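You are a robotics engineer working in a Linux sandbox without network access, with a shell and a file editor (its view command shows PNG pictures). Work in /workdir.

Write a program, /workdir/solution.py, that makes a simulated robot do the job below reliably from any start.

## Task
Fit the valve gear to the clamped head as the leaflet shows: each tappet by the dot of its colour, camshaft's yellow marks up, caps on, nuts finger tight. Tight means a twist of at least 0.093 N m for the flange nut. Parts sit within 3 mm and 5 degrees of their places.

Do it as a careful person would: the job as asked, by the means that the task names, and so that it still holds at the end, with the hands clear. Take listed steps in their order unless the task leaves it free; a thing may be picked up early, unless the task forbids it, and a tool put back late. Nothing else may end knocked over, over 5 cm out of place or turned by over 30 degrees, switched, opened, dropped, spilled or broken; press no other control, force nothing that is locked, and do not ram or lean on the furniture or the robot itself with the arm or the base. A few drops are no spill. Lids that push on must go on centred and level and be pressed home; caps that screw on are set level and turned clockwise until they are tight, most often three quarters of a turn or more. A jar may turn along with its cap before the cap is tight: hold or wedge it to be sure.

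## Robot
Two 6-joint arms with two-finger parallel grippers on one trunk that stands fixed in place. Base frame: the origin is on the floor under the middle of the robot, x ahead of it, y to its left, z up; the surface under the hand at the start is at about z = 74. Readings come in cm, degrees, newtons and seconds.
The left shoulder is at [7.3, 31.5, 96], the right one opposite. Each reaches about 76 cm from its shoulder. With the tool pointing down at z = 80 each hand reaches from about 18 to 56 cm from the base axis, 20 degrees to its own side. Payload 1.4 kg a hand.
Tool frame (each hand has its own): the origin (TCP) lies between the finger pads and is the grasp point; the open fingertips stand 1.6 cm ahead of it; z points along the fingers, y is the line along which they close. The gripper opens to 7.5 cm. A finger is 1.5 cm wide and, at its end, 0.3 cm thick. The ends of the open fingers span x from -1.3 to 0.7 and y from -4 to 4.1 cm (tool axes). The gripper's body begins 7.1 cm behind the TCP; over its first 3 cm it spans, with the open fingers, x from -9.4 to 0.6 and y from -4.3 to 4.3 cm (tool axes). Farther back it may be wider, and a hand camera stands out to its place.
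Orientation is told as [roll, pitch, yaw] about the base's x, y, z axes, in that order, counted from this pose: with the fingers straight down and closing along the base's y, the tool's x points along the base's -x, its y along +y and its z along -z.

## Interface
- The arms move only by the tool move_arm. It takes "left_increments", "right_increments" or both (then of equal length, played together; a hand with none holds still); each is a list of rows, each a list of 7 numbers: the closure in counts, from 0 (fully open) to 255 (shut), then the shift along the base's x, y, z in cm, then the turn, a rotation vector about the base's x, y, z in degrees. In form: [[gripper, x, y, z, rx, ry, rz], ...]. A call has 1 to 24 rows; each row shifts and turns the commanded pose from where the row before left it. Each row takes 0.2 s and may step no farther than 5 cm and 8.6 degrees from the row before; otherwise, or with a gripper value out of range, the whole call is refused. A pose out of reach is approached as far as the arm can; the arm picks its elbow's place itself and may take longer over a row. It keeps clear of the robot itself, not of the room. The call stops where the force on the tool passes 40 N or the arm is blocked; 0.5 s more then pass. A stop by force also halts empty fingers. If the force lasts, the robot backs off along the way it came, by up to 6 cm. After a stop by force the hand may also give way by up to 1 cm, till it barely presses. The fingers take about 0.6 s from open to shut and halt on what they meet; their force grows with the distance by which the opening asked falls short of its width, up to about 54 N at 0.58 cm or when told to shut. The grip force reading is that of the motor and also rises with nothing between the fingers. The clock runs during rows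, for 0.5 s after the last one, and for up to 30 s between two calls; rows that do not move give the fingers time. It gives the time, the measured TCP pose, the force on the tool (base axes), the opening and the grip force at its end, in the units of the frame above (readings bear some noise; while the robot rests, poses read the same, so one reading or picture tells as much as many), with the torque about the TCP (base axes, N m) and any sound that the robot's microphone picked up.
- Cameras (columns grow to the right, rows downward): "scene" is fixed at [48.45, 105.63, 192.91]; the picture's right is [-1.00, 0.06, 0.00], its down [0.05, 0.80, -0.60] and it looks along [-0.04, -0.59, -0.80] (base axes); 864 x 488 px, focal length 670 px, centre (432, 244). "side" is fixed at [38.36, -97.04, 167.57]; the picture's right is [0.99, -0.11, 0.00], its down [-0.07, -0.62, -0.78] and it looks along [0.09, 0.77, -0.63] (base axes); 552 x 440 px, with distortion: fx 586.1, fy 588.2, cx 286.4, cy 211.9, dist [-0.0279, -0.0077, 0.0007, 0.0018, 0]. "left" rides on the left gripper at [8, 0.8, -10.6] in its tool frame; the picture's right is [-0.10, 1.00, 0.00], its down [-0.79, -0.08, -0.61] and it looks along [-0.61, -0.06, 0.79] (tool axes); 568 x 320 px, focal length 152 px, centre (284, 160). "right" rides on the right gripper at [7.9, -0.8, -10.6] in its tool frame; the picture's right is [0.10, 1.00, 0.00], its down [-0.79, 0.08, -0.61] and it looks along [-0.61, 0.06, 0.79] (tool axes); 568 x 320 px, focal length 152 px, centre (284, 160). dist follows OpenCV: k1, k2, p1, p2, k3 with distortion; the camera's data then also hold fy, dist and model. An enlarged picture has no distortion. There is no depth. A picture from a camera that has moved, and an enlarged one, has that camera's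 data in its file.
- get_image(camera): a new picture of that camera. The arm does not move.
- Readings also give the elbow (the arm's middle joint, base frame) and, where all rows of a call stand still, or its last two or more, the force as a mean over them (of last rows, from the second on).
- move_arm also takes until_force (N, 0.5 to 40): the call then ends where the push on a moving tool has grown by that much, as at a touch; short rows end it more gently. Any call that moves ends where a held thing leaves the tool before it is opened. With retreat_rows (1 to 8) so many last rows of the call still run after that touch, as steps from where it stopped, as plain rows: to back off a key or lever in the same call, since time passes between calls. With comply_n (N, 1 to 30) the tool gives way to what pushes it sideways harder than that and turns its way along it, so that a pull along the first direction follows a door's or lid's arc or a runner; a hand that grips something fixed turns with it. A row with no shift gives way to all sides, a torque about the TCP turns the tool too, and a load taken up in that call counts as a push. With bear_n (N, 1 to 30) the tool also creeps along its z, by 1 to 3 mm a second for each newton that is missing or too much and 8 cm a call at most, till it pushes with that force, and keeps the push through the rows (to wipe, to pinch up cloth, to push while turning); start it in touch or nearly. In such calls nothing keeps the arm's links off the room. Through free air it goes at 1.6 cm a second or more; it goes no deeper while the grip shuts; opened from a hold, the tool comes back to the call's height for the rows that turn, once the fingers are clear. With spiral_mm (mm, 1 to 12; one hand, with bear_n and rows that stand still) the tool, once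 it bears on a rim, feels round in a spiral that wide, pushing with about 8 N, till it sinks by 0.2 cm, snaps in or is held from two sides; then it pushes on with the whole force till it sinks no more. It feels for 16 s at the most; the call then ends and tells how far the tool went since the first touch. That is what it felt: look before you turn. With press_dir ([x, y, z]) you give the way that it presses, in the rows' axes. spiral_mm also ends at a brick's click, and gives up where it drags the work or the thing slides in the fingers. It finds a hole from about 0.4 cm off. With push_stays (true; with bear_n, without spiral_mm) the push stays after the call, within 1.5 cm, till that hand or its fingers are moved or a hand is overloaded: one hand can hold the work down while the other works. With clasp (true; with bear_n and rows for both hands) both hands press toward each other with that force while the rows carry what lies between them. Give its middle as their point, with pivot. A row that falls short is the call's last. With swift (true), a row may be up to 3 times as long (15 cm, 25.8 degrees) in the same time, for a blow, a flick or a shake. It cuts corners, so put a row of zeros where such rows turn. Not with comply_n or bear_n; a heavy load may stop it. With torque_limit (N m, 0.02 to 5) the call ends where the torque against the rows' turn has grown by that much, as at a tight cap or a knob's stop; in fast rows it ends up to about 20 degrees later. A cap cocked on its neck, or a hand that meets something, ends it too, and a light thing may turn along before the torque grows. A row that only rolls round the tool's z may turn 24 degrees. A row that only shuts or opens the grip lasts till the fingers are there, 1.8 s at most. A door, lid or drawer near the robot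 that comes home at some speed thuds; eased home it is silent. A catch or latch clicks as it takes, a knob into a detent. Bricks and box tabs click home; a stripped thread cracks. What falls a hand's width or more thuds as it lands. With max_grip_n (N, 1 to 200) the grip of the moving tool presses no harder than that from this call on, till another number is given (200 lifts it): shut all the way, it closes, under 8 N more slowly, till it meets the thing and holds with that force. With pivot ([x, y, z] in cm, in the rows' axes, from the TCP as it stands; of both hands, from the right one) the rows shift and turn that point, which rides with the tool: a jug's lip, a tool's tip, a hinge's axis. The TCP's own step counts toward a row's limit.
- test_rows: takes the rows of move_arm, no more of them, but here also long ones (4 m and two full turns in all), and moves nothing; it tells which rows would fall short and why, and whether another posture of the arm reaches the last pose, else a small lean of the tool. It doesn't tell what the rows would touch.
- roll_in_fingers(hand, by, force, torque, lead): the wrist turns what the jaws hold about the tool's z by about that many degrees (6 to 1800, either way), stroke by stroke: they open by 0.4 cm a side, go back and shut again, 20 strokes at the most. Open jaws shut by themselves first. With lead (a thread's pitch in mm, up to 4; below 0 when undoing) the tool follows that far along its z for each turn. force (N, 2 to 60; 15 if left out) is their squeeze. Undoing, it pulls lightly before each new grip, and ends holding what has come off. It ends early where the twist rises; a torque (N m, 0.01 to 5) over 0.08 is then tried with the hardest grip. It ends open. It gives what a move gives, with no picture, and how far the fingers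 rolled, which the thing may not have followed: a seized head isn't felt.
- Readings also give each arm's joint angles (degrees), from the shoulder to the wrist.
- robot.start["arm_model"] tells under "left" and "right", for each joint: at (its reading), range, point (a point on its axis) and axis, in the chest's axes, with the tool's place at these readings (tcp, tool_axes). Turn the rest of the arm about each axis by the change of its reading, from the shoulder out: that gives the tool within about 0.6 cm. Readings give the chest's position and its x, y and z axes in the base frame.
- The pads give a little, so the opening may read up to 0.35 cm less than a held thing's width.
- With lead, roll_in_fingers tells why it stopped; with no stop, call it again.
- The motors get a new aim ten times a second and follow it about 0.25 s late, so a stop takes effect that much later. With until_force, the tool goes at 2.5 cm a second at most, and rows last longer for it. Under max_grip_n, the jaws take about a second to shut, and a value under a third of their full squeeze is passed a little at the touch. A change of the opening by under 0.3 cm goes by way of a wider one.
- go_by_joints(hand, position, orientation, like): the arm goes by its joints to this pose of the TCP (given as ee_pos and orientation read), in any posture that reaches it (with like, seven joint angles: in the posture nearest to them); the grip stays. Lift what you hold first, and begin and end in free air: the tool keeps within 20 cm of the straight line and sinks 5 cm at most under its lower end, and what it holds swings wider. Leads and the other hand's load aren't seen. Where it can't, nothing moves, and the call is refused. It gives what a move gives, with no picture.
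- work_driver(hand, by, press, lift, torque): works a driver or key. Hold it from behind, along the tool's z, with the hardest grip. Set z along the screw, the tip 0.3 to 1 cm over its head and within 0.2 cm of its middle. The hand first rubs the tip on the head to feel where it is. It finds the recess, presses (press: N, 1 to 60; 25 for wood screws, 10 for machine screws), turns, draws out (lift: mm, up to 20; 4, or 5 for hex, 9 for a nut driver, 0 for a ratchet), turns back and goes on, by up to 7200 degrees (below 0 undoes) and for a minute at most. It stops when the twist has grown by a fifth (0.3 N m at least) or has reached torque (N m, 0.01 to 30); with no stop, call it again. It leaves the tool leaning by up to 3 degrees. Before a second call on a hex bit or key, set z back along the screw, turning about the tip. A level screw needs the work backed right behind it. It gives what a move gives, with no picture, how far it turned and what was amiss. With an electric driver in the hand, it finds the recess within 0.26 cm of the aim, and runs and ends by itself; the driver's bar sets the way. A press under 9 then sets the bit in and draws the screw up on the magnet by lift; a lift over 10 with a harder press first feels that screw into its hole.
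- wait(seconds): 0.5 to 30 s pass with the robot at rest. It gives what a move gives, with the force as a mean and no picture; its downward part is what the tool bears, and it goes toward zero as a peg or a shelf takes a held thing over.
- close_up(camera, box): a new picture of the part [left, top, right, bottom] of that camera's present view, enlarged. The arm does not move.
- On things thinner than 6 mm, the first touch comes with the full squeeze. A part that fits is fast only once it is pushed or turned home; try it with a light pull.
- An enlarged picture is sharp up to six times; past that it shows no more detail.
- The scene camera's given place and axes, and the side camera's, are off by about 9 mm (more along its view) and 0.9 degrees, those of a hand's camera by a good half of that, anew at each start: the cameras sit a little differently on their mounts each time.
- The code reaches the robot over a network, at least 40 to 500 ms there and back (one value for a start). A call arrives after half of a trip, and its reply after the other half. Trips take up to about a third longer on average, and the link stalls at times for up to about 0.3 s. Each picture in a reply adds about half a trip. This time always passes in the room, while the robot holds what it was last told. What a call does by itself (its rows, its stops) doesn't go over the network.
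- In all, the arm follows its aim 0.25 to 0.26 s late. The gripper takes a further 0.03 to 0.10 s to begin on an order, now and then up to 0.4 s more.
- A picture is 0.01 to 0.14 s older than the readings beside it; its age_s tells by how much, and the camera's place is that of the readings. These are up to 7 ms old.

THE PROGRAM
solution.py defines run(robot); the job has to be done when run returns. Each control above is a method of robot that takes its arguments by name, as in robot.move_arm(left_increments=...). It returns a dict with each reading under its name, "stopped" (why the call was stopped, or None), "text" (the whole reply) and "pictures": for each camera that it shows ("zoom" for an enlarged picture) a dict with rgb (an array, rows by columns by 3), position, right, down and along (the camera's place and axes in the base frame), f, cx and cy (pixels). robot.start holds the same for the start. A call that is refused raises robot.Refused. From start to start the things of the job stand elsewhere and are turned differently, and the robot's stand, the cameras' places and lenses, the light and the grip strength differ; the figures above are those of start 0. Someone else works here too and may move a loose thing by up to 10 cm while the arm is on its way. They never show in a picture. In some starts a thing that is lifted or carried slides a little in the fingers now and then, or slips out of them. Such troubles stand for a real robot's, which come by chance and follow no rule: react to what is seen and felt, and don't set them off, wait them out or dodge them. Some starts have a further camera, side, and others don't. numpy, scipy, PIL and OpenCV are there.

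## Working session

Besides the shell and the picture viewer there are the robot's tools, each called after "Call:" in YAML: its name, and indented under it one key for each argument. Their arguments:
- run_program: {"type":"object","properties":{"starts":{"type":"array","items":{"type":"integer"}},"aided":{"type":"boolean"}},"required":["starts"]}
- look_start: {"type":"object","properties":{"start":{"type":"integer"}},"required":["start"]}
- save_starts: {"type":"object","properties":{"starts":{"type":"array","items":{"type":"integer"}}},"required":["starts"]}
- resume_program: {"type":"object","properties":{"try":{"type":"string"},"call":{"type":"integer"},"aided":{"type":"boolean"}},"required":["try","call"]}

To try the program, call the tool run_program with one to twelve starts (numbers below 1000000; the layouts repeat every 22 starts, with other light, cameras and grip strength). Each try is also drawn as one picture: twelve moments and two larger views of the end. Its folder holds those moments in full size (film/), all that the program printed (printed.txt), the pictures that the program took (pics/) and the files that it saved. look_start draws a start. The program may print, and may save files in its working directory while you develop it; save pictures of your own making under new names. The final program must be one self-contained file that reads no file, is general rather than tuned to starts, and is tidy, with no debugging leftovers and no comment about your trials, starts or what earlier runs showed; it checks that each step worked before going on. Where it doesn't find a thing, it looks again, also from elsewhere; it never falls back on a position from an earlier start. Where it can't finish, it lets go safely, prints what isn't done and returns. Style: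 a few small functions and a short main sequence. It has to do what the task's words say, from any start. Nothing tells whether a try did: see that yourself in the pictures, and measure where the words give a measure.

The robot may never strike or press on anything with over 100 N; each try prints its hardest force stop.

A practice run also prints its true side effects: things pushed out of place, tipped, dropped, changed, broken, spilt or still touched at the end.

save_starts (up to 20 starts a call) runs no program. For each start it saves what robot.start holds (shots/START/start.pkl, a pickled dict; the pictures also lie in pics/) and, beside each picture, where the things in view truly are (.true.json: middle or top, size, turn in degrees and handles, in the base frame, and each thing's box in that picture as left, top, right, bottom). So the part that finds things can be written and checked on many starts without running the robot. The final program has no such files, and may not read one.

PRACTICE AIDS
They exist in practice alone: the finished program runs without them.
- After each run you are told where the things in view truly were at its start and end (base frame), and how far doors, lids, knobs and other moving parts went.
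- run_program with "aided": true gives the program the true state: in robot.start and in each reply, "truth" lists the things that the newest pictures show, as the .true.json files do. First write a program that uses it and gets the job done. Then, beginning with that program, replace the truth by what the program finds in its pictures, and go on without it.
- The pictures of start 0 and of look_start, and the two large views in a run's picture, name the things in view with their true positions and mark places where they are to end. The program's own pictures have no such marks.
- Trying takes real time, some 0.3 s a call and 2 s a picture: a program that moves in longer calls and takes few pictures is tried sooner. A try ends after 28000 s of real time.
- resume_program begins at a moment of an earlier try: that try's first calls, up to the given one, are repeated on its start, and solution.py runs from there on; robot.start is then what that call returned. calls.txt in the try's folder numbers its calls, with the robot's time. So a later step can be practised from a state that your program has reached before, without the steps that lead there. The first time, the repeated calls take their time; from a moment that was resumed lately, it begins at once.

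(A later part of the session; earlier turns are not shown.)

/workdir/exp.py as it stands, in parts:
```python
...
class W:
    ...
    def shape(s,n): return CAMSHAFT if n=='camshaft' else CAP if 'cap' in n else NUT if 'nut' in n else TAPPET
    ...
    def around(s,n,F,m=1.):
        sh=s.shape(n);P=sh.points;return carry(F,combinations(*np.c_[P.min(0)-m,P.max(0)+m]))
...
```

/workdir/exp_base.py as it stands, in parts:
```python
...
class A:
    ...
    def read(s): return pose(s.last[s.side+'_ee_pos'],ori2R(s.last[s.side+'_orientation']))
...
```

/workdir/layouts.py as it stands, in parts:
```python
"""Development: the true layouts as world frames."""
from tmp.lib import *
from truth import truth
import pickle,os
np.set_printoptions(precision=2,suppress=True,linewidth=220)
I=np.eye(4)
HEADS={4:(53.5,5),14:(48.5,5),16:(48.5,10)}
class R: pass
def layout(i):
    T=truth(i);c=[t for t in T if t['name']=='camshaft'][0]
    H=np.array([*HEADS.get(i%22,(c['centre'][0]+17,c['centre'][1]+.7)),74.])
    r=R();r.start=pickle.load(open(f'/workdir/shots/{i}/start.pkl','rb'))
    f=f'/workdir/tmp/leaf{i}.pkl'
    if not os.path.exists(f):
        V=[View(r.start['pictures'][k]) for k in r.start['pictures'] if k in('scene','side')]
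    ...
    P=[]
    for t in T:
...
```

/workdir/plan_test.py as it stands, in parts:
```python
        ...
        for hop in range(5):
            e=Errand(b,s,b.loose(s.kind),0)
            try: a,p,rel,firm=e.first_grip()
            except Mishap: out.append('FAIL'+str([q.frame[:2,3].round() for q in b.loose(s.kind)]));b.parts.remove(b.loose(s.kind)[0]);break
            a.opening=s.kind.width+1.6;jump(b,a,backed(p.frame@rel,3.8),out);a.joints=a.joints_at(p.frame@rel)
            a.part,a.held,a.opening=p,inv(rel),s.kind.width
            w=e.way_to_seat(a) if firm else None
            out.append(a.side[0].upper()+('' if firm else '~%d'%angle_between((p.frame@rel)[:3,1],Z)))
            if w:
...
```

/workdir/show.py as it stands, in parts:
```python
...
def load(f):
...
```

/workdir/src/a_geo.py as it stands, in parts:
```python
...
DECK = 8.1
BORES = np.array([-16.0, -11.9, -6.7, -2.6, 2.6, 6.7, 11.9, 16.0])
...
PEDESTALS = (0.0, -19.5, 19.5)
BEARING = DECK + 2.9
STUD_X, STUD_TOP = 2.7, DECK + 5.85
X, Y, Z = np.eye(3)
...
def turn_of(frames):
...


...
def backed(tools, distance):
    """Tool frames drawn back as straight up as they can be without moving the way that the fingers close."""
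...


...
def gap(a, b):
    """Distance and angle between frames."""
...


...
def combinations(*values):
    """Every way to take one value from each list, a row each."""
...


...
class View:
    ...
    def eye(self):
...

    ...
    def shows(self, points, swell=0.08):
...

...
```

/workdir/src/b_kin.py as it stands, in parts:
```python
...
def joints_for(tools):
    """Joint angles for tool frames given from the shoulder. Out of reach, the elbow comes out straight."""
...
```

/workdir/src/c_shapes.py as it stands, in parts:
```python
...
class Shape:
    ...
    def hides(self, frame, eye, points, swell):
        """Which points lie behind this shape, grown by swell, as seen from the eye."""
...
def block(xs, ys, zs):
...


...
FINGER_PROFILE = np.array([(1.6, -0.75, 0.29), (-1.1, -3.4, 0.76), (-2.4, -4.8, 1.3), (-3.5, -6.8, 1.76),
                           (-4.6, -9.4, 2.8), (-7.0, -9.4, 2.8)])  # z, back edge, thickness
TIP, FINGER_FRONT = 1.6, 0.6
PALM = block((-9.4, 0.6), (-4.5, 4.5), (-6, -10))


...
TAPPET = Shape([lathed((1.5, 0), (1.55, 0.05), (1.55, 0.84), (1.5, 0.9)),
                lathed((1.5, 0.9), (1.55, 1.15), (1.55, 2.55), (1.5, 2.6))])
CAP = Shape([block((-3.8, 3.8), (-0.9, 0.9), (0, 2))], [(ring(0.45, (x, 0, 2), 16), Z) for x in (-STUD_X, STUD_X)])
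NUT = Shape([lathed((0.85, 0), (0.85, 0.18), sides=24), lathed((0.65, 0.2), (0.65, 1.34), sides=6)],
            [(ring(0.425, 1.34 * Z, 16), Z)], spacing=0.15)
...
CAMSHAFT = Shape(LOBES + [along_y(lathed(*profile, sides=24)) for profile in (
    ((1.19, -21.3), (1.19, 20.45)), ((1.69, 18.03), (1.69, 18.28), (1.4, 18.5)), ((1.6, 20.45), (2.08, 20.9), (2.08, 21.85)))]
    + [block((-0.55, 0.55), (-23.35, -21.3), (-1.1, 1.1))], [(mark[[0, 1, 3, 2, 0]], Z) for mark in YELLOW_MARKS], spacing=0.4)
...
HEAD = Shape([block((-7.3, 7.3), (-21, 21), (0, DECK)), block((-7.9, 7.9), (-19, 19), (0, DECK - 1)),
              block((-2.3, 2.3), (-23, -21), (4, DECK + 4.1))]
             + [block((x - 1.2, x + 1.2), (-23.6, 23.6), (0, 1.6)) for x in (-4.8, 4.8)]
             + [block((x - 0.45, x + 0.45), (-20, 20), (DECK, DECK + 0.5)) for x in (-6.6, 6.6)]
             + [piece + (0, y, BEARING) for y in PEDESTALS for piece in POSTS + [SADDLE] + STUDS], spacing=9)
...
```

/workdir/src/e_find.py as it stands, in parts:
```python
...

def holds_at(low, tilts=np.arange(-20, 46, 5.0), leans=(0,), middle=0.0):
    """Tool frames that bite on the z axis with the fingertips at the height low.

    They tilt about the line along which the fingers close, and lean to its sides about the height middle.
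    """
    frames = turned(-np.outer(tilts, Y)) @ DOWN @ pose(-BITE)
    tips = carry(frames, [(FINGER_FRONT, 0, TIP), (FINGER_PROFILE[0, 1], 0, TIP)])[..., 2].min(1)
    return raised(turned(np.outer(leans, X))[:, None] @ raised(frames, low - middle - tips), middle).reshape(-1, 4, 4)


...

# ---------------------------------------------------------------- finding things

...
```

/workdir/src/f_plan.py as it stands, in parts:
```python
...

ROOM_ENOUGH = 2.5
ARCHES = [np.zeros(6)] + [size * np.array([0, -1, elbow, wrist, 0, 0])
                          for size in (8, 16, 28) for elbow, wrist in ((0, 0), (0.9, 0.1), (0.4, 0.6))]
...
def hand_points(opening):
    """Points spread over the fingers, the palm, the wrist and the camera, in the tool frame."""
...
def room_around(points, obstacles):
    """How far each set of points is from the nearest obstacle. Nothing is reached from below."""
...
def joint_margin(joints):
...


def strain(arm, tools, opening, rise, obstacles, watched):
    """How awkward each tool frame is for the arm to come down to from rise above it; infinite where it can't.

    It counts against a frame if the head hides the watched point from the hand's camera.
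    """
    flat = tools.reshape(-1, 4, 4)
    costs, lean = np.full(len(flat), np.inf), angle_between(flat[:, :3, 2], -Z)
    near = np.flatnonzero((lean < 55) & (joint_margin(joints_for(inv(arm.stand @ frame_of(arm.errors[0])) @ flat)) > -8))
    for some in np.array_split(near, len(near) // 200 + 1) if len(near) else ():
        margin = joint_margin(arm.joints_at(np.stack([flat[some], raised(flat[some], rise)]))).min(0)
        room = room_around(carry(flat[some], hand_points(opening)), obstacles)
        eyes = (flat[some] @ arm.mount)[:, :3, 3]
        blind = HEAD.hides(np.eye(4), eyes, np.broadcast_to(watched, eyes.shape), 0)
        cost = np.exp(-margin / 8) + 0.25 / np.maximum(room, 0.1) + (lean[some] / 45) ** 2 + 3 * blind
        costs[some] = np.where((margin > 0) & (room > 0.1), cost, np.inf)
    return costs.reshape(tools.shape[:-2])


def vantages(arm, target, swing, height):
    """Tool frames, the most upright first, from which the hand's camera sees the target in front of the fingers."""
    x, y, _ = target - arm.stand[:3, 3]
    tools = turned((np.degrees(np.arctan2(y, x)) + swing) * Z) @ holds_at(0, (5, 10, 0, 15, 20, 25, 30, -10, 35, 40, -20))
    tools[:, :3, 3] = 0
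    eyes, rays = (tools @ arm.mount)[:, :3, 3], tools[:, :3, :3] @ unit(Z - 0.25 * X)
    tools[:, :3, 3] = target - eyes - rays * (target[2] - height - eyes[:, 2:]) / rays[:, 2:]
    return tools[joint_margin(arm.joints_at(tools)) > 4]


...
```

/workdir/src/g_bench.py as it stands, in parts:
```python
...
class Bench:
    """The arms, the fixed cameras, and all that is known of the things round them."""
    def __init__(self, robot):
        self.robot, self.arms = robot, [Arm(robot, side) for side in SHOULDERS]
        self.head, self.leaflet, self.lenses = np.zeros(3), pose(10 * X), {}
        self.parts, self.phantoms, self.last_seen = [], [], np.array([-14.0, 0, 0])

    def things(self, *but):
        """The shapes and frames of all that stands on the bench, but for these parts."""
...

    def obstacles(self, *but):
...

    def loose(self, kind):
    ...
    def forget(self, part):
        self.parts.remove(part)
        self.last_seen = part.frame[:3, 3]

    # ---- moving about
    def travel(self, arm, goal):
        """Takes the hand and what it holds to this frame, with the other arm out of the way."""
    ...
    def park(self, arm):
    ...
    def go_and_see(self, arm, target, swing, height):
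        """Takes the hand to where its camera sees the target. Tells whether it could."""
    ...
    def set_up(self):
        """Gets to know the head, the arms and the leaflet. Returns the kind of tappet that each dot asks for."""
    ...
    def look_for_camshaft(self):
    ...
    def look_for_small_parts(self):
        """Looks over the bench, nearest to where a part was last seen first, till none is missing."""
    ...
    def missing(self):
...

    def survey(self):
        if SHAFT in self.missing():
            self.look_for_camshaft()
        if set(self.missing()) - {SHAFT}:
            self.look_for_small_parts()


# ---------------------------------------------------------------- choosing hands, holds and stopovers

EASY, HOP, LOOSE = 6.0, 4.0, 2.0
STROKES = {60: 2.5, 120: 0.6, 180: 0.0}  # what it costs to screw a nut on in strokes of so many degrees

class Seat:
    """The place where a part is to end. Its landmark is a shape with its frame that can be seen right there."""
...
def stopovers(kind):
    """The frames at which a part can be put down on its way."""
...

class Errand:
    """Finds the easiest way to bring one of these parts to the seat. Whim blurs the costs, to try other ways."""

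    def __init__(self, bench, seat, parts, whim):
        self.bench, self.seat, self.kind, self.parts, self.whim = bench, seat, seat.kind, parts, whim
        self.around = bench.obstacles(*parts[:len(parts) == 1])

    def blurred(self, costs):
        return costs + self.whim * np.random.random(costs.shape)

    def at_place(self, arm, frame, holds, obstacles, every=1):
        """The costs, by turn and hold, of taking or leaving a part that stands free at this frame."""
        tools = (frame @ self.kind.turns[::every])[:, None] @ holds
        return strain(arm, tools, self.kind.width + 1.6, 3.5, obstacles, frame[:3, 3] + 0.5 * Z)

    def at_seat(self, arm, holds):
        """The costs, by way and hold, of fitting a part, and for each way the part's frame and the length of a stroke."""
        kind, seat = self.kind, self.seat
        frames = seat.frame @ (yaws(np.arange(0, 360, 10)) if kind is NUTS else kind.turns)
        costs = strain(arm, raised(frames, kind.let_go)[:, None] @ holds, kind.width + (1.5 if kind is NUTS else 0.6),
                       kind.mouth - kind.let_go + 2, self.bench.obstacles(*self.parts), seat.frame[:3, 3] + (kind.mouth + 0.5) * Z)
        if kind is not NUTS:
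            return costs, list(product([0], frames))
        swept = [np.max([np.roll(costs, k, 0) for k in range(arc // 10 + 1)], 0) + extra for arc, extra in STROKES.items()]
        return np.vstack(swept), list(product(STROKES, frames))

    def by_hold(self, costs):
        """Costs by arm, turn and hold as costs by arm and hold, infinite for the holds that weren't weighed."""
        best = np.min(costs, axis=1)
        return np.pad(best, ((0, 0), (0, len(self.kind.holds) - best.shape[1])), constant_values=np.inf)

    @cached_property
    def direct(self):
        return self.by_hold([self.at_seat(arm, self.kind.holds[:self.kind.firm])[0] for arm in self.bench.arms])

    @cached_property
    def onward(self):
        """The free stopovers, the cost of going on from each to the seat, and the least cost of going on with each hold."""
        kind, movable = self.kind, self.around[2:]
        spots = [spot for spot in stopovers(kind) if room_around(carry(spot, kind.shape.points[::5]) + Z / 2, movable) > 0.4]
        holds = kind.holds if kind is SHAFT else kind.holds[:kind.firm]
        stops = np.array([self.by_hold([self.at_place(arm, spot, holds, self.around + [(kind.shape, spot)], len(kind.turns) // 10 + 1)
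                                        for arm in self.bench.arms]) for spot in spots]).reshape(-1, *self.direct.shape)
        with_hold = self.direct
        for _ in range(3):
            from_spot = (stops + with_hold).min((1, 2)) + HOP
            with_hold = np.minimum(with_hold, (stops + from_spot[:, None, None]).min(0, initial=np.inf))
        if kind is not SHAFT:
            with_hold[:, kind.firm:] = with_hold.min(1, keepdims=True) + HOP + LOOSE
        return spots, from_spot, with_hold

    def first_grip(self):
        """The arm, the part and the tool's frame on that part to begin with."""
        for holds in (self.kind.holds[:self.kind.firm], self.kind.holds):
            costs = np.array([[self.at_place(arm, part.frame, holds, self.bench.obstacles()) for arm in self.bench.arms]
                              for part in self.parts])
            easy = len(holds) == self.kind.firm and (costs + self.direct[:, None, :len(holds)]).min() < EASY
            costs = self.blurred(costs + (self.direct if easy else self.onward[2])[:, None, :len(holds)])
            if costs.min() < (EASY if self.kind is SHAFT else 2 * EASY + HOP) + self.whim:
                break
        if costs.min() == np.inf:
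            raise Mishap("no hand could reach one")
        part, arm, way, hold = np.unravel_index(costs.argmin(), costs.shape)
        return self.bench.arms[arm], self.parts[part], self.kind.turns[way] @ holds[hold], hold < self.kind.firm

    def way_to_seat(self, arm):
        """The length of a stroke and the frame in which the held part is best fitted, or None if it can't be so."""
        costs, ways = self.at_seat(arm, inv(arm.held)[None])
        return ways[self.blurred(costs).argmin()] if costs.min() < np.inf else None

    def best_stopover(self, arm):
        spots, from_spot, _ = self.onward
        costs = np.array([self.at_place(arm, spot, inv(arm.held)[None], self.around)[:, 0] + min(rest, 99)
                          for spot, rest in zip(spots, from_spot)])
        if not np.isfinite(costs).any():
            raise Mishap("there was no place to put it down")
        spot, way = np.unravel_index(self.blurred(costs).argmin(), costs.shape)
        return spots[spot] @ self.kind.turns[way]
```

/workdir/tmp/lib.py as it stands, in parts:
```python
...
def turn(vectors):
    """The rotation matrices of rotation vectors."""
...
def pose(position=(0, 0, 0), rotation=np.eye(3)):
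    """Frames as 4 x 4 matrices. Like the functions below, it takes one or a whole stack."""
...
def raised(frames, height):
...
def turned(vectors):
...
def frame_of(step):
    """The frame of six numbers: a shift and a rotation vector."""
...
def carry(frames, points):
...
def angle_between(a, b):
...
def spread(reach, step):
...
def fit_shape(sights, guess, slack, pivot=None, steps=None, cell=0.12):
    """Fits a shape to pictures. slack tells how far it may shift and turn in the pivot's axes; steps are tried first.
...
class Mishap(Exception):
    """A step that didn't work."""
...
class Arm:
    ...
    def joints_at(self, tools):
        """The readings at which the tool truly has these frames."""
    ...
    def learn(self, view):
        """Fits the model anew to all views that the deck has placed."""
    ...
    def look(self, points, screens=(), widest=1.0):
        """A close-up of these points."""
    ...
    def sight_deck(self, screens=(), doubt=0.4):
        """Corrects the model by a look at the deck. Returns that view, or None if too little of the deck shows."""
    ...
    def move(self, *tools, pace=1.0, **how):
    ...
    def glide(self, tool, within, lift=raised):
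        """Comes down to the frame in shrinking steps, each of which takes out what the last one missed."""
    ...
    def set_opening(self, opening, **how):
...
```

```bash
cd /workdir && python3 - <<'E'
p='src/e_find.py';s=open(p).read()
a=s.index("def holds_at");b=s.index("# ---------------------------------------------------------------- finding things")
s=s[:a]+'''def holds_at(low, tilts=np.arange(-20, 51, 5.0)):
    """Tool frames that bite on the z axis with the fingertips at the height low, tilted about the way they close."""
    frames = turned(-np.outer(tilts, Y)) @ DOWN @ pose(-BITE)
    return raised(frames, low - carry(frames, FINGERTIP)[..., 2].min(1))


def yaws(angles):
    return turned(np.outer(angles, Z))


def shaft_holds(y, rolls, tilts):
    """Holds across the camshaft at this place along it, from either end."""
    return np.vstack([pose(y * Y, turn(roll * Y) @ turn(end * Z)) @ holds_at(-0.75, tilts)
                      for roll in rolls for end in (-90, 90)])


class Kind:
    """What the job needs to know about one kind of part.

    It looks the same after each of its turns. It can be fitted in its firm holds; the others only serve to bring it
    to a better place. mouth is its height over its seat where it begins to go in, let_go where it may be let go.
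    """

    def __init__(self, name, count, shape, width, period, firm, mouth, let_go, others=(), weight=0.0):
        self.name, self.count, self.shape, self.weight = name, count, shape, weight
        self.width, self.span, self.height = width, width + 1.4, shape.points[:, 2].max()
        self.period, self.turns = period, yaws(np.arange(0, 360, period))
        self.holds, self.firm = np.vstack([*firm, *others]), sum(map(len, firm))
        self.mouth, self.let_go = mouth, let_go


BLACK, SILVER = (Kind(colour + " tappet", 4, TAPPET, 3.1, 10, [holds_at(1.4)], mouth=1.7, let_go=0.6)
                 for colour in ("black", "silver"))
CAPS = Kind("cap", 3, CAP, 1.8, 180, [pose(x * X) @ holds_at(0.8) for x in spread(2.6, 1.3)], mouth=2.95, let_go=1.4)
NUTS = Kind("nut", 6, NUT, 1.3, 60, [holds_at(0.55)], mouth=0.95, let_go=0)
SHAFT = Kind("camshaft", 1, CAMSHAFT, 3.2, 360,
             [shaft_holds(y, -np.sign(y) * np.array([21, 29, 37]), spread(20, 10) + 5) for y in (2.7, -2.6)],
             mouth=2.4, let_go=0, others=[shaft_holds(0.3, range(0, 360, 15), (12, 24))], weight=12.8)
KINDS = (BLACK, SILVER, SHAFT, CAPS, NUTS)


'''+s[b:]
open(p,'w').write(s)

p='src/c_shapes.py';s=open(p).read()
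s=s.replace("TIP, FINGER_FRONT = 1.6, 0.6\n","TIP, FINGER_FRONT = 1.6, 0.6\nFINGERTIP = block((FINGER_PROFILE[0, 1], FINGER_FRONT), [0], [TIP])\n")
open(p,'w').write(s)

p='src/f_plan.py';s=open(p).read()
s=s.replace("ROOM_ENOUGH = 2.5\n","ROOM_ENOUGH, BARRED = 2.5, 1000\n")
a=s.index("def strain");b=s.index("def vantages")
s=s[:a]+'''def strain(arm, tools, opening, rise, obstacles, watched):
    """How awkward each tool frame is for the arm to come down to from rise above it; BARRED or more where it can't.

    It counts against a frame if the head hides the watched point from the hand's camera.
    """
    flat = tools.reshape(-1, 4, 4)
    costs, lean = np.full(len(flat), np.inf), angle_between(flat[:, :3, 2], -Z)
    near = np.flatnonzero((lean < 62) & (joint_margin(joints_for(inv(arm.stand @ frame_of(arm.errors[0])) @ flat)) > -10))
    for some in np.array_split(near, len(near) // 200 + 1) if len(near) else ():
        margin = joint_margin(arm.joints_at(np.stack([flat[some], raised(flat[some], rise)]))).min(0)
        room = room_around(carry(flat[some], hand_points(opening)), obstacles)
        eyes = (flat[some] @ arm.mount)[:, :3, 3]
        blind = HEAD.hides(np.eye(4), eyes, np.broadcast_to(watched, eyes.shape), 0)
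        cost = np.exp(-margin / 12) * 1.5 + 0.25 / np.maximum(room, 0.1) + (lean[some] / 45) ** 2 + 3 * blind
        lack = np.maximum(0.1 - room, 0) + np.maximum(-margin, 0) / 10
        costs[some] = np.where(lack > 0, BARRED * (1 + lack), cost)
    return costs.reshape(tools.shape[:-2])


'''+s[b:]
open(p,'w').write(s)

p='src/g_bench.py';s=open(p).read()
a=s.index("class Errand")
s=s[:a]+'''class Errand:
    """Finds the easiest way to bring a part to the seat. Whim blurs the costs, so that other ways get their turn."""

    def __init__(self, bench, seat, whim):
        self.bench, self.seat, self.kind, self.whim = bench, seat, seat.kind, whim
        self.parts = bench.loose(seat.kind)
        self.around = bench.obstacles(*self.parts[:len(self.parts) == 1])

    def blurred(self, costs):
        return costs + self.whim * np.random.random(np.shape(costs))

    def at_place(self, arm, frame, holds, obstacles):
        """The costs of taking or leaving a part that stands free at this frame, with each of these holds."""
        return strain(arm, frame @ holds, self.kind.span, HOVER, obstacles, carry(frame, 0.5 * Z))

    def at_seat(self, arm, holds):
        """The costs, by way and hold, of fitting a part, and for each way the length of a stroke and the part's frame."""
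        kind, seat = self.kind, self.seat
        frames = seat.frame @ (yaws(np.arange(0, 360, 10)) if kind is NUTS else kind.turns)
        costs = strain(arm, raised(frames, kind.let_go)[:, None] @ holds, kind.span if kind is NUTS else kind.width + 0.6,
                       kind.mouth - kind.let_go + 2, self.bench.obstacles(*self.parts), carry(seat.frame, (kind.mouth + 0.5) * Z))
        if kind is not NUTS:
            return costs, list(product([0], frames))
        swept = [np.max([np.roll(costs, k, 0) for k in range(arc // 10 + 1)], 0) + extra for arc, extra in STROKES.items()]
        return np.vstack(swept), list(product(STROKES, frames))

    @cached_property
    def direct(self):
        """The costs, by arm and hold, of going straight to the seat."""
        costs = [self.at_seat(arm, self.kind.holds[:self.kind.firm])[0].min(0) for arm in self.bench.arms]
        return np.pad(costs, ((0, 0), (0, len(self.kind.holds) - self.kind.firm)), constant_values=np.inf)

    @cached_property
    def onward(self):
        """The free stopovers, the cost of going on from each, and the least cost of going on by arm and hold."""
        kind, movable = self.kind, self.around[2:]
        spots = [spot for spot in stopovers(kind) if room_around(carry(spot, kind.shape.points[::5]) + Z / 2, movable) > 0.4]
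        holds = kind.turns[::len(kind.turns) // 10 + 1, None] @ kind.holds
        stops = np.reshape([[self.at_place(arm, spot, holds, self.around).min(0) for arm in self.bench.arms] for spot in spots],
                           (-1, *self.direct.shape))
        with_hold = self.direct
        for _ in range(3):
            from_spot = (stops + with_hold).min((1, 2)) + HOP
            with_hold = np.minimum(with_hold, (stops + from_spot[:, None, None]).min(0, initial=np.inf))
        return spots, from_spot, with_hold

    def askew_grip(self, arm, part):
        """Searches the leaning, twisted and shallow holds on a small part. Returns the least cost and its hold."""
        kind, length = self.kind, max(self.kind.shape.points[:, 0].max() - 1.5, 0) * 1.3
        bounds = np.array([(-length, -180, -40, -20, 0.5), (length, 180, 40, 55, 0.55 * kind.height)])
        tries = np.random.uniform(*bounds, (8000, 5))
        for scatter in (0.08, 0.04, 0.02, 0.01, 0):
            along, yaw, lean, tilt, overlap = tries.T
            rim = pose(np.outer(np.sign(lean) * kind.width / 2, Y))
            holds = (pose(np.outer(along, X) + kind.height * Z) @ yaws(yaw) @ rim @ turned(np.outer(lean, X)) @ inv(rim)
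                     @ holds_at(-overlap, tilt))
            twist = (yaw + kind.period / 2) % kind.period - kind.period / 2
            costs = self.at_place(arm, part.frame, holds, self.bench.obstacles()) + (lean / 20) ** 2 + (twist / 20) ** 2 + 1 / overlap
            best = tries[np.argsort(costs)[:12]]
            tries = np.vstack([best, np.random.normal(best.repeat(40, 0), scatter * np.ptp(bounds, axis=0)).clip(*bounds)])
        return costs.min(), holds[costs.argmin()]

    def first_grip(self):
        """The arm, the part and the tool's frame on that part to begin with, and whether that hold is firm."""
        kind, arms, holds = self.kind, self.bench.arms, self.kind.turns[:, None] @ self.kind.holds
        costs = np.array([[self.at_place(arm, part.frame, holds, self.bench.obstacles(part)) for arm in arms] for part in self.parts])
        easy = (costs + self.direct[:, None]).min() < EASY
        costs = self.blurred(costs + (self.direct if easy else self.onward[2])[:, None])
        part, arm, way, hold = np.unravel_index(costs.argmin(), costs.shape)
        choices = [(costs.min(), arms[arm], self.parts[part], holds[way, hold], hold < kind.firm)]
        if kind is not SHAFT and costs.min() > 2 * EASY + HOP:
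            for arm, part in product(arms, self.parts):
                cost, hold = self.askew_grip(arm, part)
                choices.append((self.blurred(cost) + self.onward[1].min(initial=np.inf), arm, part, hold, False))
        cost, *choice = min(choices, key=lambda choice: choice[0])
        if cost >= BARRED:
            raise Mishap("no hand could reach one")
        return choice

    def way_to_seat(self, arm):
        """The length of a stroke and the frame in which the held part is best fitted, or None if it can't be so."""
        costs, ways = self.at_seat(arm, inv(arm.held)[None])
        return ways[self.blurred(costs).argmin()] if costs.min() < BARRED else None

    def best_stopover(self, arm):
        spots, from_spot, _ = self.onward
        costs = np.array([self.at_place(arm, spot, self.kind.turns @ inv(arm.held), self.around) + min(rest, 99)
                          for spot, rest in zip(spots, from_spot)])
        if costs.min(initial=np.inf) >= BARRED:
            raise Mishap("there was no place to put it down")
        spot, way = np.unravel_index(self.blurred(costs).argmin(), costs.shape)
        return spots[spot] @ self.kind.turns[way]


'''
s=s.replace("EASY, HOP, LOOSE = 6.0, 4.0, 2.0\n","HOVER = 3.8\nEASY, HOP = 6.0, 4.0\n")
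open(p,'w').write(s)
p='plan_test.py';s=open(p).read()
s=s.replace("Errand(b,s,b.loose(s.kind),0)","Errand(b,s,0)").replace("s.kind.width+1.6","s.kind.span")
s=s.replace("'~%d'%angle_between((p.frame@rel)[:3,1],Z)","'~%d/%.2f'%(90-angle_between((p.frame@rel)[:3,1],Z),room_around(carry(p.frame@rel,hand_points(s.kind.span)),b.obstacles()))")
open(p,'w').write(s)
E
python3 -c "import dev;dev.load()"; cat > pt.sh <<'E'
python3 -c "import dev;dev.load()"
(python3 plan_test.py 0 1 2 3 4 5 6 7 8 9 10 > tmp/p1.txt & python3 plan_test.py 11 12 13 14 15 16 17 18 19 20 21 > tmp/p2.txt; wait); cat tmp/p1.txt tmp/p2.txt | sed 's/|bla/|b/g;s/|sil/|s/g;s/|nut/|n/g;s/|cap/|c/g;s/array//g'
E
bash pt.sh
```

```text
0 [53.5 15. ] |b L |b L |b L |b L |s L |s L |s L |s L~-13/0.33 (-20,37,0) L |cam L |c R (-17,-18,0) L |c R (-17,-18,0) L |c R~7/0.56 (-2,-37,0) R |n L 120 |n L 120 |n L 120 |n L 120 |n R 120 |n R 120 33s
1 [43.5  0. ] |b L |b L |b L |b L |s L |s L |s L |s L |cam R |c R |c R (-17,-18,0) L |c R |n R 120 |n R 180 |n L 120 |n L 120 |n R 180 |n R 180 19s
2 [38.5  0. ] |b L |b L |b L |b L |s L |s L |s L |s L |cam R |c R |c R |c R |n R 180 |n R 180 |n R 60 |n R (-5,6,8) L 180 |n R 180 |n R 180 19s
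3 [ 43.5 -25. ] |b R |b R |b R |b R |s R |s R |s R |s R |cam R |c R |c R |c R~-11/0.43 (-20,-37,0) R |n R 180 |n R 180 |n R 120 |n R 180 |n R 180 |n R 180 18s
4 [53.5  5. ] |b L |b L |b L |b L |s L |s L (-17,18,0) R |s L |s L |cam R~-29/0.18 (-17,0,4)[  0. -30.   0.] L |c R |c R (-17,-18,0) L |c R |n L 120 |n L 120 |n R (-23,-18,0) L 120 |n R (-23,-18,0) L 180 |n R 120 |n R 120 20s
5 [43.5  5. ] |b L |b L |b L |b L |s L |s L |s L |s L |cam R |c R |c R (-17,-18,0) L |c R |n R 120 |n R 120 |n R (-17,-18,0) L 180 |n R (-17,-18,0) L 180 |n R 180 |n R 180 16s
6 [53.5  0. ] |b L |b L |b L |b L |s R |s L (-23,-6,0) R |s L |s L |cam R |c R |c R (-17,18,0) L |c R |n R 60 |n L 120 |n L 120 |n R (-23,-18,0) L 120 |n R 120 |n R 180 16s
7 [53.5  5. ] |b L |b L |b L |b FAIL[([12., 12.])] |s L |s L (-23,6,0) R |s L |s L |cam L |c R |c R (-17,-18,0) L |c R~-11/0.45 (-2,-37,0) R |n L 120 |n L 120 |n R (-23,-18,0) L 120 |n R (-23,-18,0) L 180 |n R 120 |n R 120 29s
8 [48.5  0. ] |b L |b L |b L |b L |s L |s L |s L |s L |cam R |c R |c R (-17,18,0) L |c R~12/0.41 (-2,-37,0) R |n L 120 |n R 120 |n L 120 |n L 120 |n R 180 |n R 180 19s
9 [43.5  0. ] |b L |b L |b L |b L |s L |s L |s L |s L |cam R |c R |c R (-17,-4,0) L |c R |n R 120 |n R 180 |n L 120 |n R (-17,-18,0) L 180 |n R 180 |n R 180 16s
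10 [58.5  0. ] |b L |b L |b L |b L |s R |s L (-23,18,0) R |s L |s L |cam L |c R |c R~-11/0.45 (-17,18,0) L |c R~14/0.40 (-2,-37,0) R |n R 60 |n R 60 |n L 120 |n R (-23,-18,0) L 120 |n R 120 |n R 120 25s
11 [ 48.5 -20. ] |b R |b R |b R |b L |s R |s R |s L |s L |cam R |c R |c R |c R~-27/0.19 (-11,-37,0) R |n R 180 |n R 180 |n R 120 |n R (-11,-29,0) R 120 |n R 180 |n R 180 19s
12 [48.5  0. ] |b L |b L |b L |b L |s L |s L |s L |s L |cam R |c R |c R (-17,-18,0) L |c R |n R 120 |n R 120 |n R (-17,-18,0) L 120 |n R (-23,-18,0) L 180 |n R 180 |n R 180 20s
13 [48.5 10. ] |b L |b L |b L |b L |s L |s L |s L |s L |cam R |c R |c R (-17,-18,0) L |c R |n L 120 |n L 120 |n L 120 |n L 120 |n R 120 |n R 180 17s
14 [48.5  5. ] |b L |b L |b L |b L |s L |s L |s L |s L |cam L~1/0.64 (-11,32,2)[0. 0. 0.] L |c R |c R (-17,18,0) L |c R~5/0.57 (-2,-37,0) R |n L 120 |n L 120 |n L 120 |n FAIL[([ -3., -24.])] |n R 120 |n R 180 36s
15 [53.5  5. ] |b L |b L |b L |b FAIL[([10., 16.])] |s L |s L (-23,6,0) R |s L |s L |cam L |c R |c R (-17,-18,0) L |c R |n L 120 |n L 120 |n R (-17,-18,0) L 120 |n R (-17,18,0) L 180 |n R 120 |n R 120 26s
16 [48.5 10. ] |b L |b L |b L |b L |s L |s L |s L |s L |cam R~-14/0.65 (-17,0,4)[ 0. 15.  0.] R |c R |c R (-17,-18,0) L |c R |n L 120 |n L 120 |n R (-17,-18,0) L 180 |n R (-17,-18,0) L 180 |n R 120 |n R 180 19s
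17 [43.5 10. ] |b L |b L |b L |b L |s L |s L |s L |s L |cam R |c R |c R (-17,-18,0) L |c R |n L 180 |n L 180 |n L 120 |n R (-17,-18,0) L 180 |n R 180 |n R 180 16s
18 [ 48.5 -20. ] |b R |b R |b R |b FAIL[([26., 27.])] |s R |s R |s L |s L |cam R |c R |c R |c R~14/0.36 (-11,-29,0) R |n R 180 |n R 180 |n R 120 |n R (-11,-29,0) R 120 |n R 180 |n R 180 23s
19 [48.5 20. ] |b L |b L |b L |b L |s L |s L |s L |s L |cam L |c L |c R (-17,-18,0) L |c R |n L 180 |n L 180 |n L 120 |n L 120 |n L 120 |n L 120 16s
20 [43.5  5. ] |b L |b L |b L |b L |s L |s L |s L |s L |cam R |c R |c R (-17,-18,0) L |c R |n R 120 |n R 120 |n R (-17,-18,0) L 180 |n L~6/0.31 (-2,37,0) L 180 |n R 180 |n R 180 24s
21 [53.5 15. ] |b L |b L |b L |b L |s L |s L |s L |s L |cam L |c R (-17,-18,0) L |c R~13/0.42 (-20,-29,0) L |c R~-6/0.54 (-2,-37,0) R |n L 120 |n L 120 |n R (-17,-18,0) L 120 |n R (-23,-18,0) L 180 |n R 120 |n R 120 28s
```

```bash
cd /workdir && cat > src/h_job.py <<'E'
# ---------------------------------------------------------------- taking and leaving parts

GOOD_MATCH = 0.5


def measure(bench, arm, part, reach):
    """Corrects a loose part's frame by a look from where the hand is. Tells whether the part was in sight."""
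    kind = part.kind
    view = arm.look(kind.shape.box(part.frame, reach + 0.8), bench.things(part))
    if view.shows(carry(part.frame, kind.shape.points)).mean() < 0.3:
        return False
    shifts, swivel = spread(reach, 0.14), spread(min(40 * reach, kind.period // 20 * 10), 5)
    if kind is SHAFT:
        slack, steps = [0.5, 0.5, 0.3, 1, 5, 2], combinations(shifts[::2], shifts[::2], [0], [0], swivel[::2], [0])
    else:
        slack, steps = [0.5, 0.5, 0.1, 0, 0, 5 * (kind.shape is not TAPPET)], combinations(shifts, shifts, [0], [0], [0], swivel)
    frame, match = fit_shape([(view, kind.shape)], part.frame, slack, steps=steps, cell=0.2 if kind is SHAFT else 0.12)
    if match < GOOD_MATCH:
        bench.forget(part)
        bench.phantoms.append(part.frame[:3, 3])
        raise Mishap("it wasn't where it had been seen")
    part.frame = frame
    return True


def measure_from_afar(bench, arm, part):
    """Measures a part that the head hides from the hand that comes for it."""
    for swing in (0, -40, 40):
        if bench.go_and_see(arm, part.frame[:3, 3], swing, 24):
            arm.sight_deck(bench.things())
            if measure(bench, arm, part, 1.0):
                return
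    raise Mishap("it couldn't be seen well enough")


def check_grip(arm, firm):
    width = arm.part.kind.width
    if not (width - 0.35 < arm.opening < width + 0.15 if firm else 0.6 * width < arm.opening < width + 1):
        raise Mishap("the fingers didn't hold it properly")


def refit(bench, arm):
    """Checks the grip, and looks at how the part sits in the fingers."""
    check_grip(arm, True)
    shape = arm.part.kind.shape
    view = arm.look(shape.box(arm.tool @ arm.held, 1.3), bench.things(arm.part))
    guess, pivot = arm.tool @ arm.held, arm.tool @ pose(BITE)
    slides = combinations(spread(0.75, 0.15), [0], spread(0.9, 0.15), [0], spread(18, 1.5 if shape is CAMSHAFT else 6), [0])
    (frame, match), (slid, slid_match) = (
        fit_shape([(view, shape)], guess, slack, pivot, steps, 0.1)
        for slack, steps in (([0.1, 0.03, 0.1, 2, 2, 1], None), ([0.4, 0.03, 0.4, 2, 8, 1], slides)))
    if max(match, slid_match) < GOOD_MATCH - 0.1:
        raise Mishap("it had shifted in the fingers")
    arm.held = inv(arm.tool) @ (slid if slid_match > match + 0.05 else frame)


def pick(bench, arm, part, grip, firm):
    """Grips the part with the tool at this frame on it, and lifts it."""
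    kind = part.kind
    if HEAD.hides(np.eye(4), (backed(part.frame @ grip, HOVER) @ arm.mount)[:3, 3], carry(part.frame, [Z]), 0)[0]:
        measure_from_afar(bench, arm, part)
    arm.set_opening(kind.span)
    bench.travel(arm, backed(part.frame @ grip, HOVER))
    arm.sight_deck(bench.things())
    measure(bench, arm, part, 1.0)
    if strain(arm, part.frame @ grip, kind.span - 0.2, 0, bench.obstacles(part), part.frame[:3, 3]) > 1.2 * BARRED:
        raise Mishap("it stood differently from how it had seemed")
    arm.move(backed(part.frame @ grip, 1.9))
    measure(bench, arm, part, 0.28)
    arm.glide(part.frame @ grip, 0.12, backed)
    arm.set_opening(0)
    arm.part, arm.held, arm.load = part, inv(arm.tool) @ part.frame, kind.weight
    arm.held[1, 3] = inv(grip)[1, 3]
    check_grip(arm, firm)
    arm.move(raised(arm.tool, HOVER), pace=0.8)
    check_grip(arm, firm)


def let_go(arm, opening):
    """Opens the fingers round the part, which then counts as standing where it is, and draws back."""
    arm.move(arm.tool, push=-arm.load * Z)
    arm.part.frame, arm.part, arm.load = arm.tool @ arm.held, None, 0
    arm.set_opening(opening)
    arm.move(backed(arm.tool, 1.5), backed(arm.tool, HOVER), pace=0.8)


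def put_down(bench, arm, frame):
    part, tool = arm.part, frame @ inv(arm.held)
    bench.travel(arm, raised(tool, HOVER))
    arm.sight_deck(bench.things(part) + [(part.kind.shape, arm.tool @ arm.held)])
    check_grip(arm, False)
    arm.glide(raised(tool, 1.5 if arm.load else 0.5), 0.25)
    arm.move(raised(tool, -0.1), pace=0.3, push=0 * Z)
    arm.move(tool, push=-(arm.load + 2) * Z)
    let_go(arm, part.kind.span)
    part.frame = pose(np.r_[part.frame[:2, 3], frame[2, 3]], frame)


# ---------------------------------------------------------------- fitting parts

PITCH, NUT_ON_STUD = 0.125, 0.7


def take_bearings(bench, arm, seat, part):
    """Corrects the arm's model by a look at the deck or, where that is hidden, at the seat's landmark."""
    held = [(part.kind.shape, arm.tool @ arm.held)] if arm.part else []
    if arm.sight_deck(bench.things(arm.part) + held) or not seat.landmark:
        return
    shape, frame = seat.landmark
    near = [(other.kind.shape, other.frame) for other in bench.parts if other.kind is not CAPS and other is not arm.part]
    view = arm.look(shape.box(frame, 1), near + held)
    steps = combinations(*[spread(0.4, 0.1)] * 2, [0], [0], [0], [0])
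    seen, match = fit_shape([(view, shape)], frame, [0.2, 0.2, 0.1, 0.2, 0.2, 0.3], steps=steps, cell=0.1)
    if match > GOOD_MATCH:
        view.frame = frame @ inv(seen) @ view.frame
        arm.learn(view)


def height_over(arm, frame):
    return (arm.tool @ arm.held - frame)[2, 3]


def set_in(bench, arm, seat, frame, low):
    """Lines the held part up over the frame and lowers it to the height low, trying again where it catches."""
    kind = seat.kind
    aside = 0.35 * Y * np.sign(min(frame[1, 3] - np.array(PEDESTALS), key=abs)) * (kind.shape is TAPPET)

    def tool_at(height, offset=0 * Z):
        return pose(height * Z + offset) @ frame @ inv(arm.held)

    bench.travel(arm, tool_at(kind.mouth + 3, aside))
    take_bearings(bench, arm, seat, arm.part)
    refit(bench, arm)
    arm.glide(tool_at(kind.mouth + 0.9, aside), 0.3)
    for offset in 0.12 * np.array([0 * Z, 0 * Z, X, -X, Y, -Y]):
        take_bearings(bench, arm, seat, arm.part)
        refit(bench, arm)
        arm.glide(tool_at(kind.mouth + 0.2, offset), 0.07)
        arm.move(tool_at(max(kind.mouth - 0.7, low), offset), pace=0.15, push=0 * Z)
        arm.move(tool_at(low), pace=0.3, push=0 * Z)
        arm.move(tool_at(low), push=-(arm.load + 3) * Z * (kind is not CAPS or not low) * (kind.shape is not TAPPET))
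        if height_over(arm, frame) < min(low + 0.4, kind.mouth - 0.15):
            return
        arm.move(tool_at(kind.mouth + 0.9), pace=0.5)
    raise Mishap("it wouldn't go in")


def look_at_fit(bench, arm, seat, part):
    """Corrects the frame of a part on its seat by a look. Returns its height over the seat."""
    take_bearings(bench, arm, seat, part)
    kind, swivel = seat.kind, 30 * (seat.kind is NUTS)
    guess = pose(seat.frame[:3, 3], turn(turn_of(part.frame)[2] * Z))
    view = arm.look(kind.shape.box(raised(guess, 0.7), 1.3), bench.things(part))
    steps = combinations([0], [0], np.arange(-0.1, kind.mouth + 0.1, 0.07), [0], [0], spread(swivel, 6))
    frame, match = fit_shape([(view, kind.shape)], guess, [0.05, 0.05, 0.5, 2, 2, swivel], steps=steps, cell=0.08)
    if match < GOOD_MATCH - 0.1:
        return np.inf
    part.frame = frame
    return (frame - seat.frame)[2, 3]


def press_home(bench, arm, seat, part):
    """Presses on the middle of a part with the shut fingers. Returns the height over its seat that they felt."""
    pokes = holds_at(seat.kind.height)
    pokes[:, 0, 3] -= [np.average(tip[:, 0], weights=np.exp(-tip[:, 2] / 0.1)) for tip in carry(pokes, FINGERTIP)]
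    tools = ((seat.frame @ yaws(np.arange(0, 360, 10)))[:, None] @ pokes).reshape(-1, 4, 4)
    costs = strain(arm, tools, 0, HOVER, bench.obstacles(part), carry(seat.frame, HOVER * Z)) + gap(arm.tool, tools)[1] / 45
    tool = tools[costs.argmin()]
    arm.set_opening(0)
    bench.travel(arm, raised(tool, HOVER))
    take_bearings(bench, arm, seat, part)
    arm.glide(raised(tool, (part.frame - seat.frame)[2, 3] + 0.4), 0.2)
    arm.move(tool, pace=0.3, push=0 * Z)
    arm.move(tool, push=-6 * Z, rest=4)
    height = (arm.tool - tool)[2, 3]
    arm.move(arm.tool, push=0 * Z)
    arm.move(raised(tool, HOVER))
    arm.set_opening(5)
    return height


def screw_on(bench, arm, seat, frame, arc):
    """Turns the nut that sits on its stud in strokes of this arc, till it is so tight that it forces the fingers apart."""
    part, height = arm.part, NUT_ON_STUD
    grip = inv(arm.held)

    def tools_at(angles):
        return raised(frame, height) @ yaws(-np.array(angles, float)) @ grip

    for stroke in range(9 * 360 // arc):
        slack_opening, tight = arm.opening, False
        push = -3 * Z * (height > 0.4)
        for angles in np.split(np.arange(15, arc + 1, 15), arc // 30 if height < 0.1 + PITCH * arc / 360 else 1):
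            height = max(height - PITCH * 15 * len(angles) / 360, 0)
            arm.move(*tools_at(angles), push=push)
            if tight := arm.opening > slack_opening + 0.05:
                break
        if tight and height < 0.3:
            return let_go(arm, NUTS.span)
        if push.any():
            arm.move(arm.tool, push=0 * Z)
        part.frame, arm.part = raised(frame, height), None
        arm.set_opening(NUTS.span)
        arm.move(*tools_at(range(angles[-1] - 15, -1, -15)))
        if (stroke + 1) * arc % 360 == 0:
            seen = look_at_fit(bench, arm, seat, part)
            height = np.clip(seen, 0, 1) if seen < np.inf else height
        arm.move(*tools_at([0]))
        arm.set_opening(0)
        arm.part = part
        check_grip(arm, False)
    raise Mishap("it wouldn't tighten")


def fit(bench, arm, seat, arc, frame):
    """Fits the held part to its seat and checks that it sits there."""
    kind, part = seat.kind, arm.part
    if kind is NUTS:
        set_in(bench, arm, seat, frame, NUT_ON_STUD - 0.1)
        screw_on(bench, arm, seat, frame, arc)
    else:
        lows = np.linspace(0, kind.let_go, 8)
        rooms = room_around(carry(raised(frame, lows) @ inv(arm.held), hand_points(kind.width + 0.6)), bench.obstacles(part))
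        set_in(bench, arm, seat, frame, lows[np.minimum(rooms, 0.2).argmax()])
        let_go(arm, kind.width + 0.7)
    felt = 0 if kind.shape in (NUT, CAMSHAFT) else press_home(bench, arm, seat, part)
    seen = look_at_fit(bench, arm, seat, part)
    if felt < -0.5 or seen == np.inf and felt == 0:
        bench.forget(part)
        raise Mishap("it wasn't on its seat")
    if min(felt or np.inf, seen) > 0.25:
        raise Mishap("it didn't sit down")
    part.frame, part.fitted = pose(seat.frame[:3, 3], turn(turn_of(part.frame)[2] * Z)), True


# ---------------------------------------------------------------- the job

def recover(bench, seat):
    """Frees the hands after a mishap: what they still hold is put down, what they have lost is forgotten."""
    for arm in bench.arms:
        if arm.part and arm.opening < 0.5 * arm.part.kind.width:
            arm.part.frame = arm.tool @ arm.held
            bench.forget(arm.part)
            arm.part, arm.load = None, 0
        if not arm.parked:
            arm.move(raised(arm.tool, HOVER))
        if arm.part:
            put_down(bench, arm, Errand(bench, seat, 2).best_stopover(arm))


def fill(bench, seat):
    """Brings a part to the seat, by way of stopovers if need be. Tells whether it sits there."""
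    mishaps, shaken = 0, False
    for _ in range(12):
        try:
            if shaken:
                recover(bench, seat)
            shaken = False
            bench.survey(seat.kind)
            errand = Errand(bench, seat, min(mishaps, 4))
            arm, part, grip, firm = errand.first_grip()
            pick(bench, arm, part, grip, firm)
            way = firm and errand.way_to_seat(arm)
            if way:
                fit(bench, arm, seat, *way)
                return True
            put_down(bench, arm, errand.best_stopover(arm))
        except Mishap as mishap:
            print(f"{seat.name}: {mishap}")
            mishaps, shaken = mishaps + 1, True
    with suppress(Mishap):
        recover(bench, seat)
    return False


def seats_in_order(dots):
    """The seats in the leaflet's order: black tappets, silver tappets, camshaft, caps, nuts."""
    bearings = [pose((0, y, BEARING)) for y in PEDESTALS]
    return ([Seat(kind, (0, y, TAPPET_SEAT)) for kind in (BLACK, SILVER) for y, dot in zip(BORES, dots) if dot is kind]
            + [Seat(SHAFT, (0, 0, BEARING))]
            + [Seat(CAPS, bearing[:3, 3], (PEDESTAL, bearing)) for bearing in bearings]
            + [Seat(NUTS, carry(bearing, (x, 0, CAPS.height)), (CAPPED, bearing)) for bearing in bearings for x in (STUD_X, -STUD_X)])


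def run(robot):
    bench = Bench(robot)
    try:
        seats = seats_in_order(bench.set_up())
    except Mishap as mishap:
        print(f"Nothing is done: {mishap}.")
        return
    while seats and fill(bench, seats[0]):
        seats.pop(0)
    for arm in bench.arms:
        with suppress(Mishap):
            bench.park(arm)
    print("Not done: " + "; ".join(seat.name for seat in seats) if seats else "The valve gear is fitted.")
E
python3 - <<'E'
p='/workdir/src/a_geo.py';s=open(p).read()
s=s.replace("BEARING = DECK + 2.9\n","TAPPET_SEAT, BEARING = DECK - 1.7, DECK + 2.9\n")
open(p,'w').write(s)
p='/workdir/src/g_bench.py';s=open(p).read()
a=s.index("    def survey");b=s.index("# ---------------------------------------------------------------- choosing")
s=s[:a]+'''    def survey(self, kind):
        """Looks for the missing parts, if one has just gone missing or none of this kind is at hand."""
        if not self.loose(kind) and not self.changed:
            self.phantoms = []
        if self.changed or not self.loose(kind):
            if SHAFT in self.missing():
                self.look_for_camshaft()
            if set(self.missing()) - {SHAFT}:
                self.look_for_small_parts()
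        self.changed = False
        if not self.loose(kind):
            raise Mishap("none was found")


'''+s[b:]
s=s.replace("self.parts, self.phantoms, self.last_seen = [], [], np.array([-14.0, 0, 0])","self.parts, self.phantoms, self.last_seen, self.changed = [], [], np.array([-14.0, 0, 0]), True")
s=s.replace("        self.last_seen = part.frame[:3, 3]\n","        self.last_seen, self.changed = part.frame[:3, 3], True\n")
open(p,'w').write(s)
E
```

```text
(no output)
```

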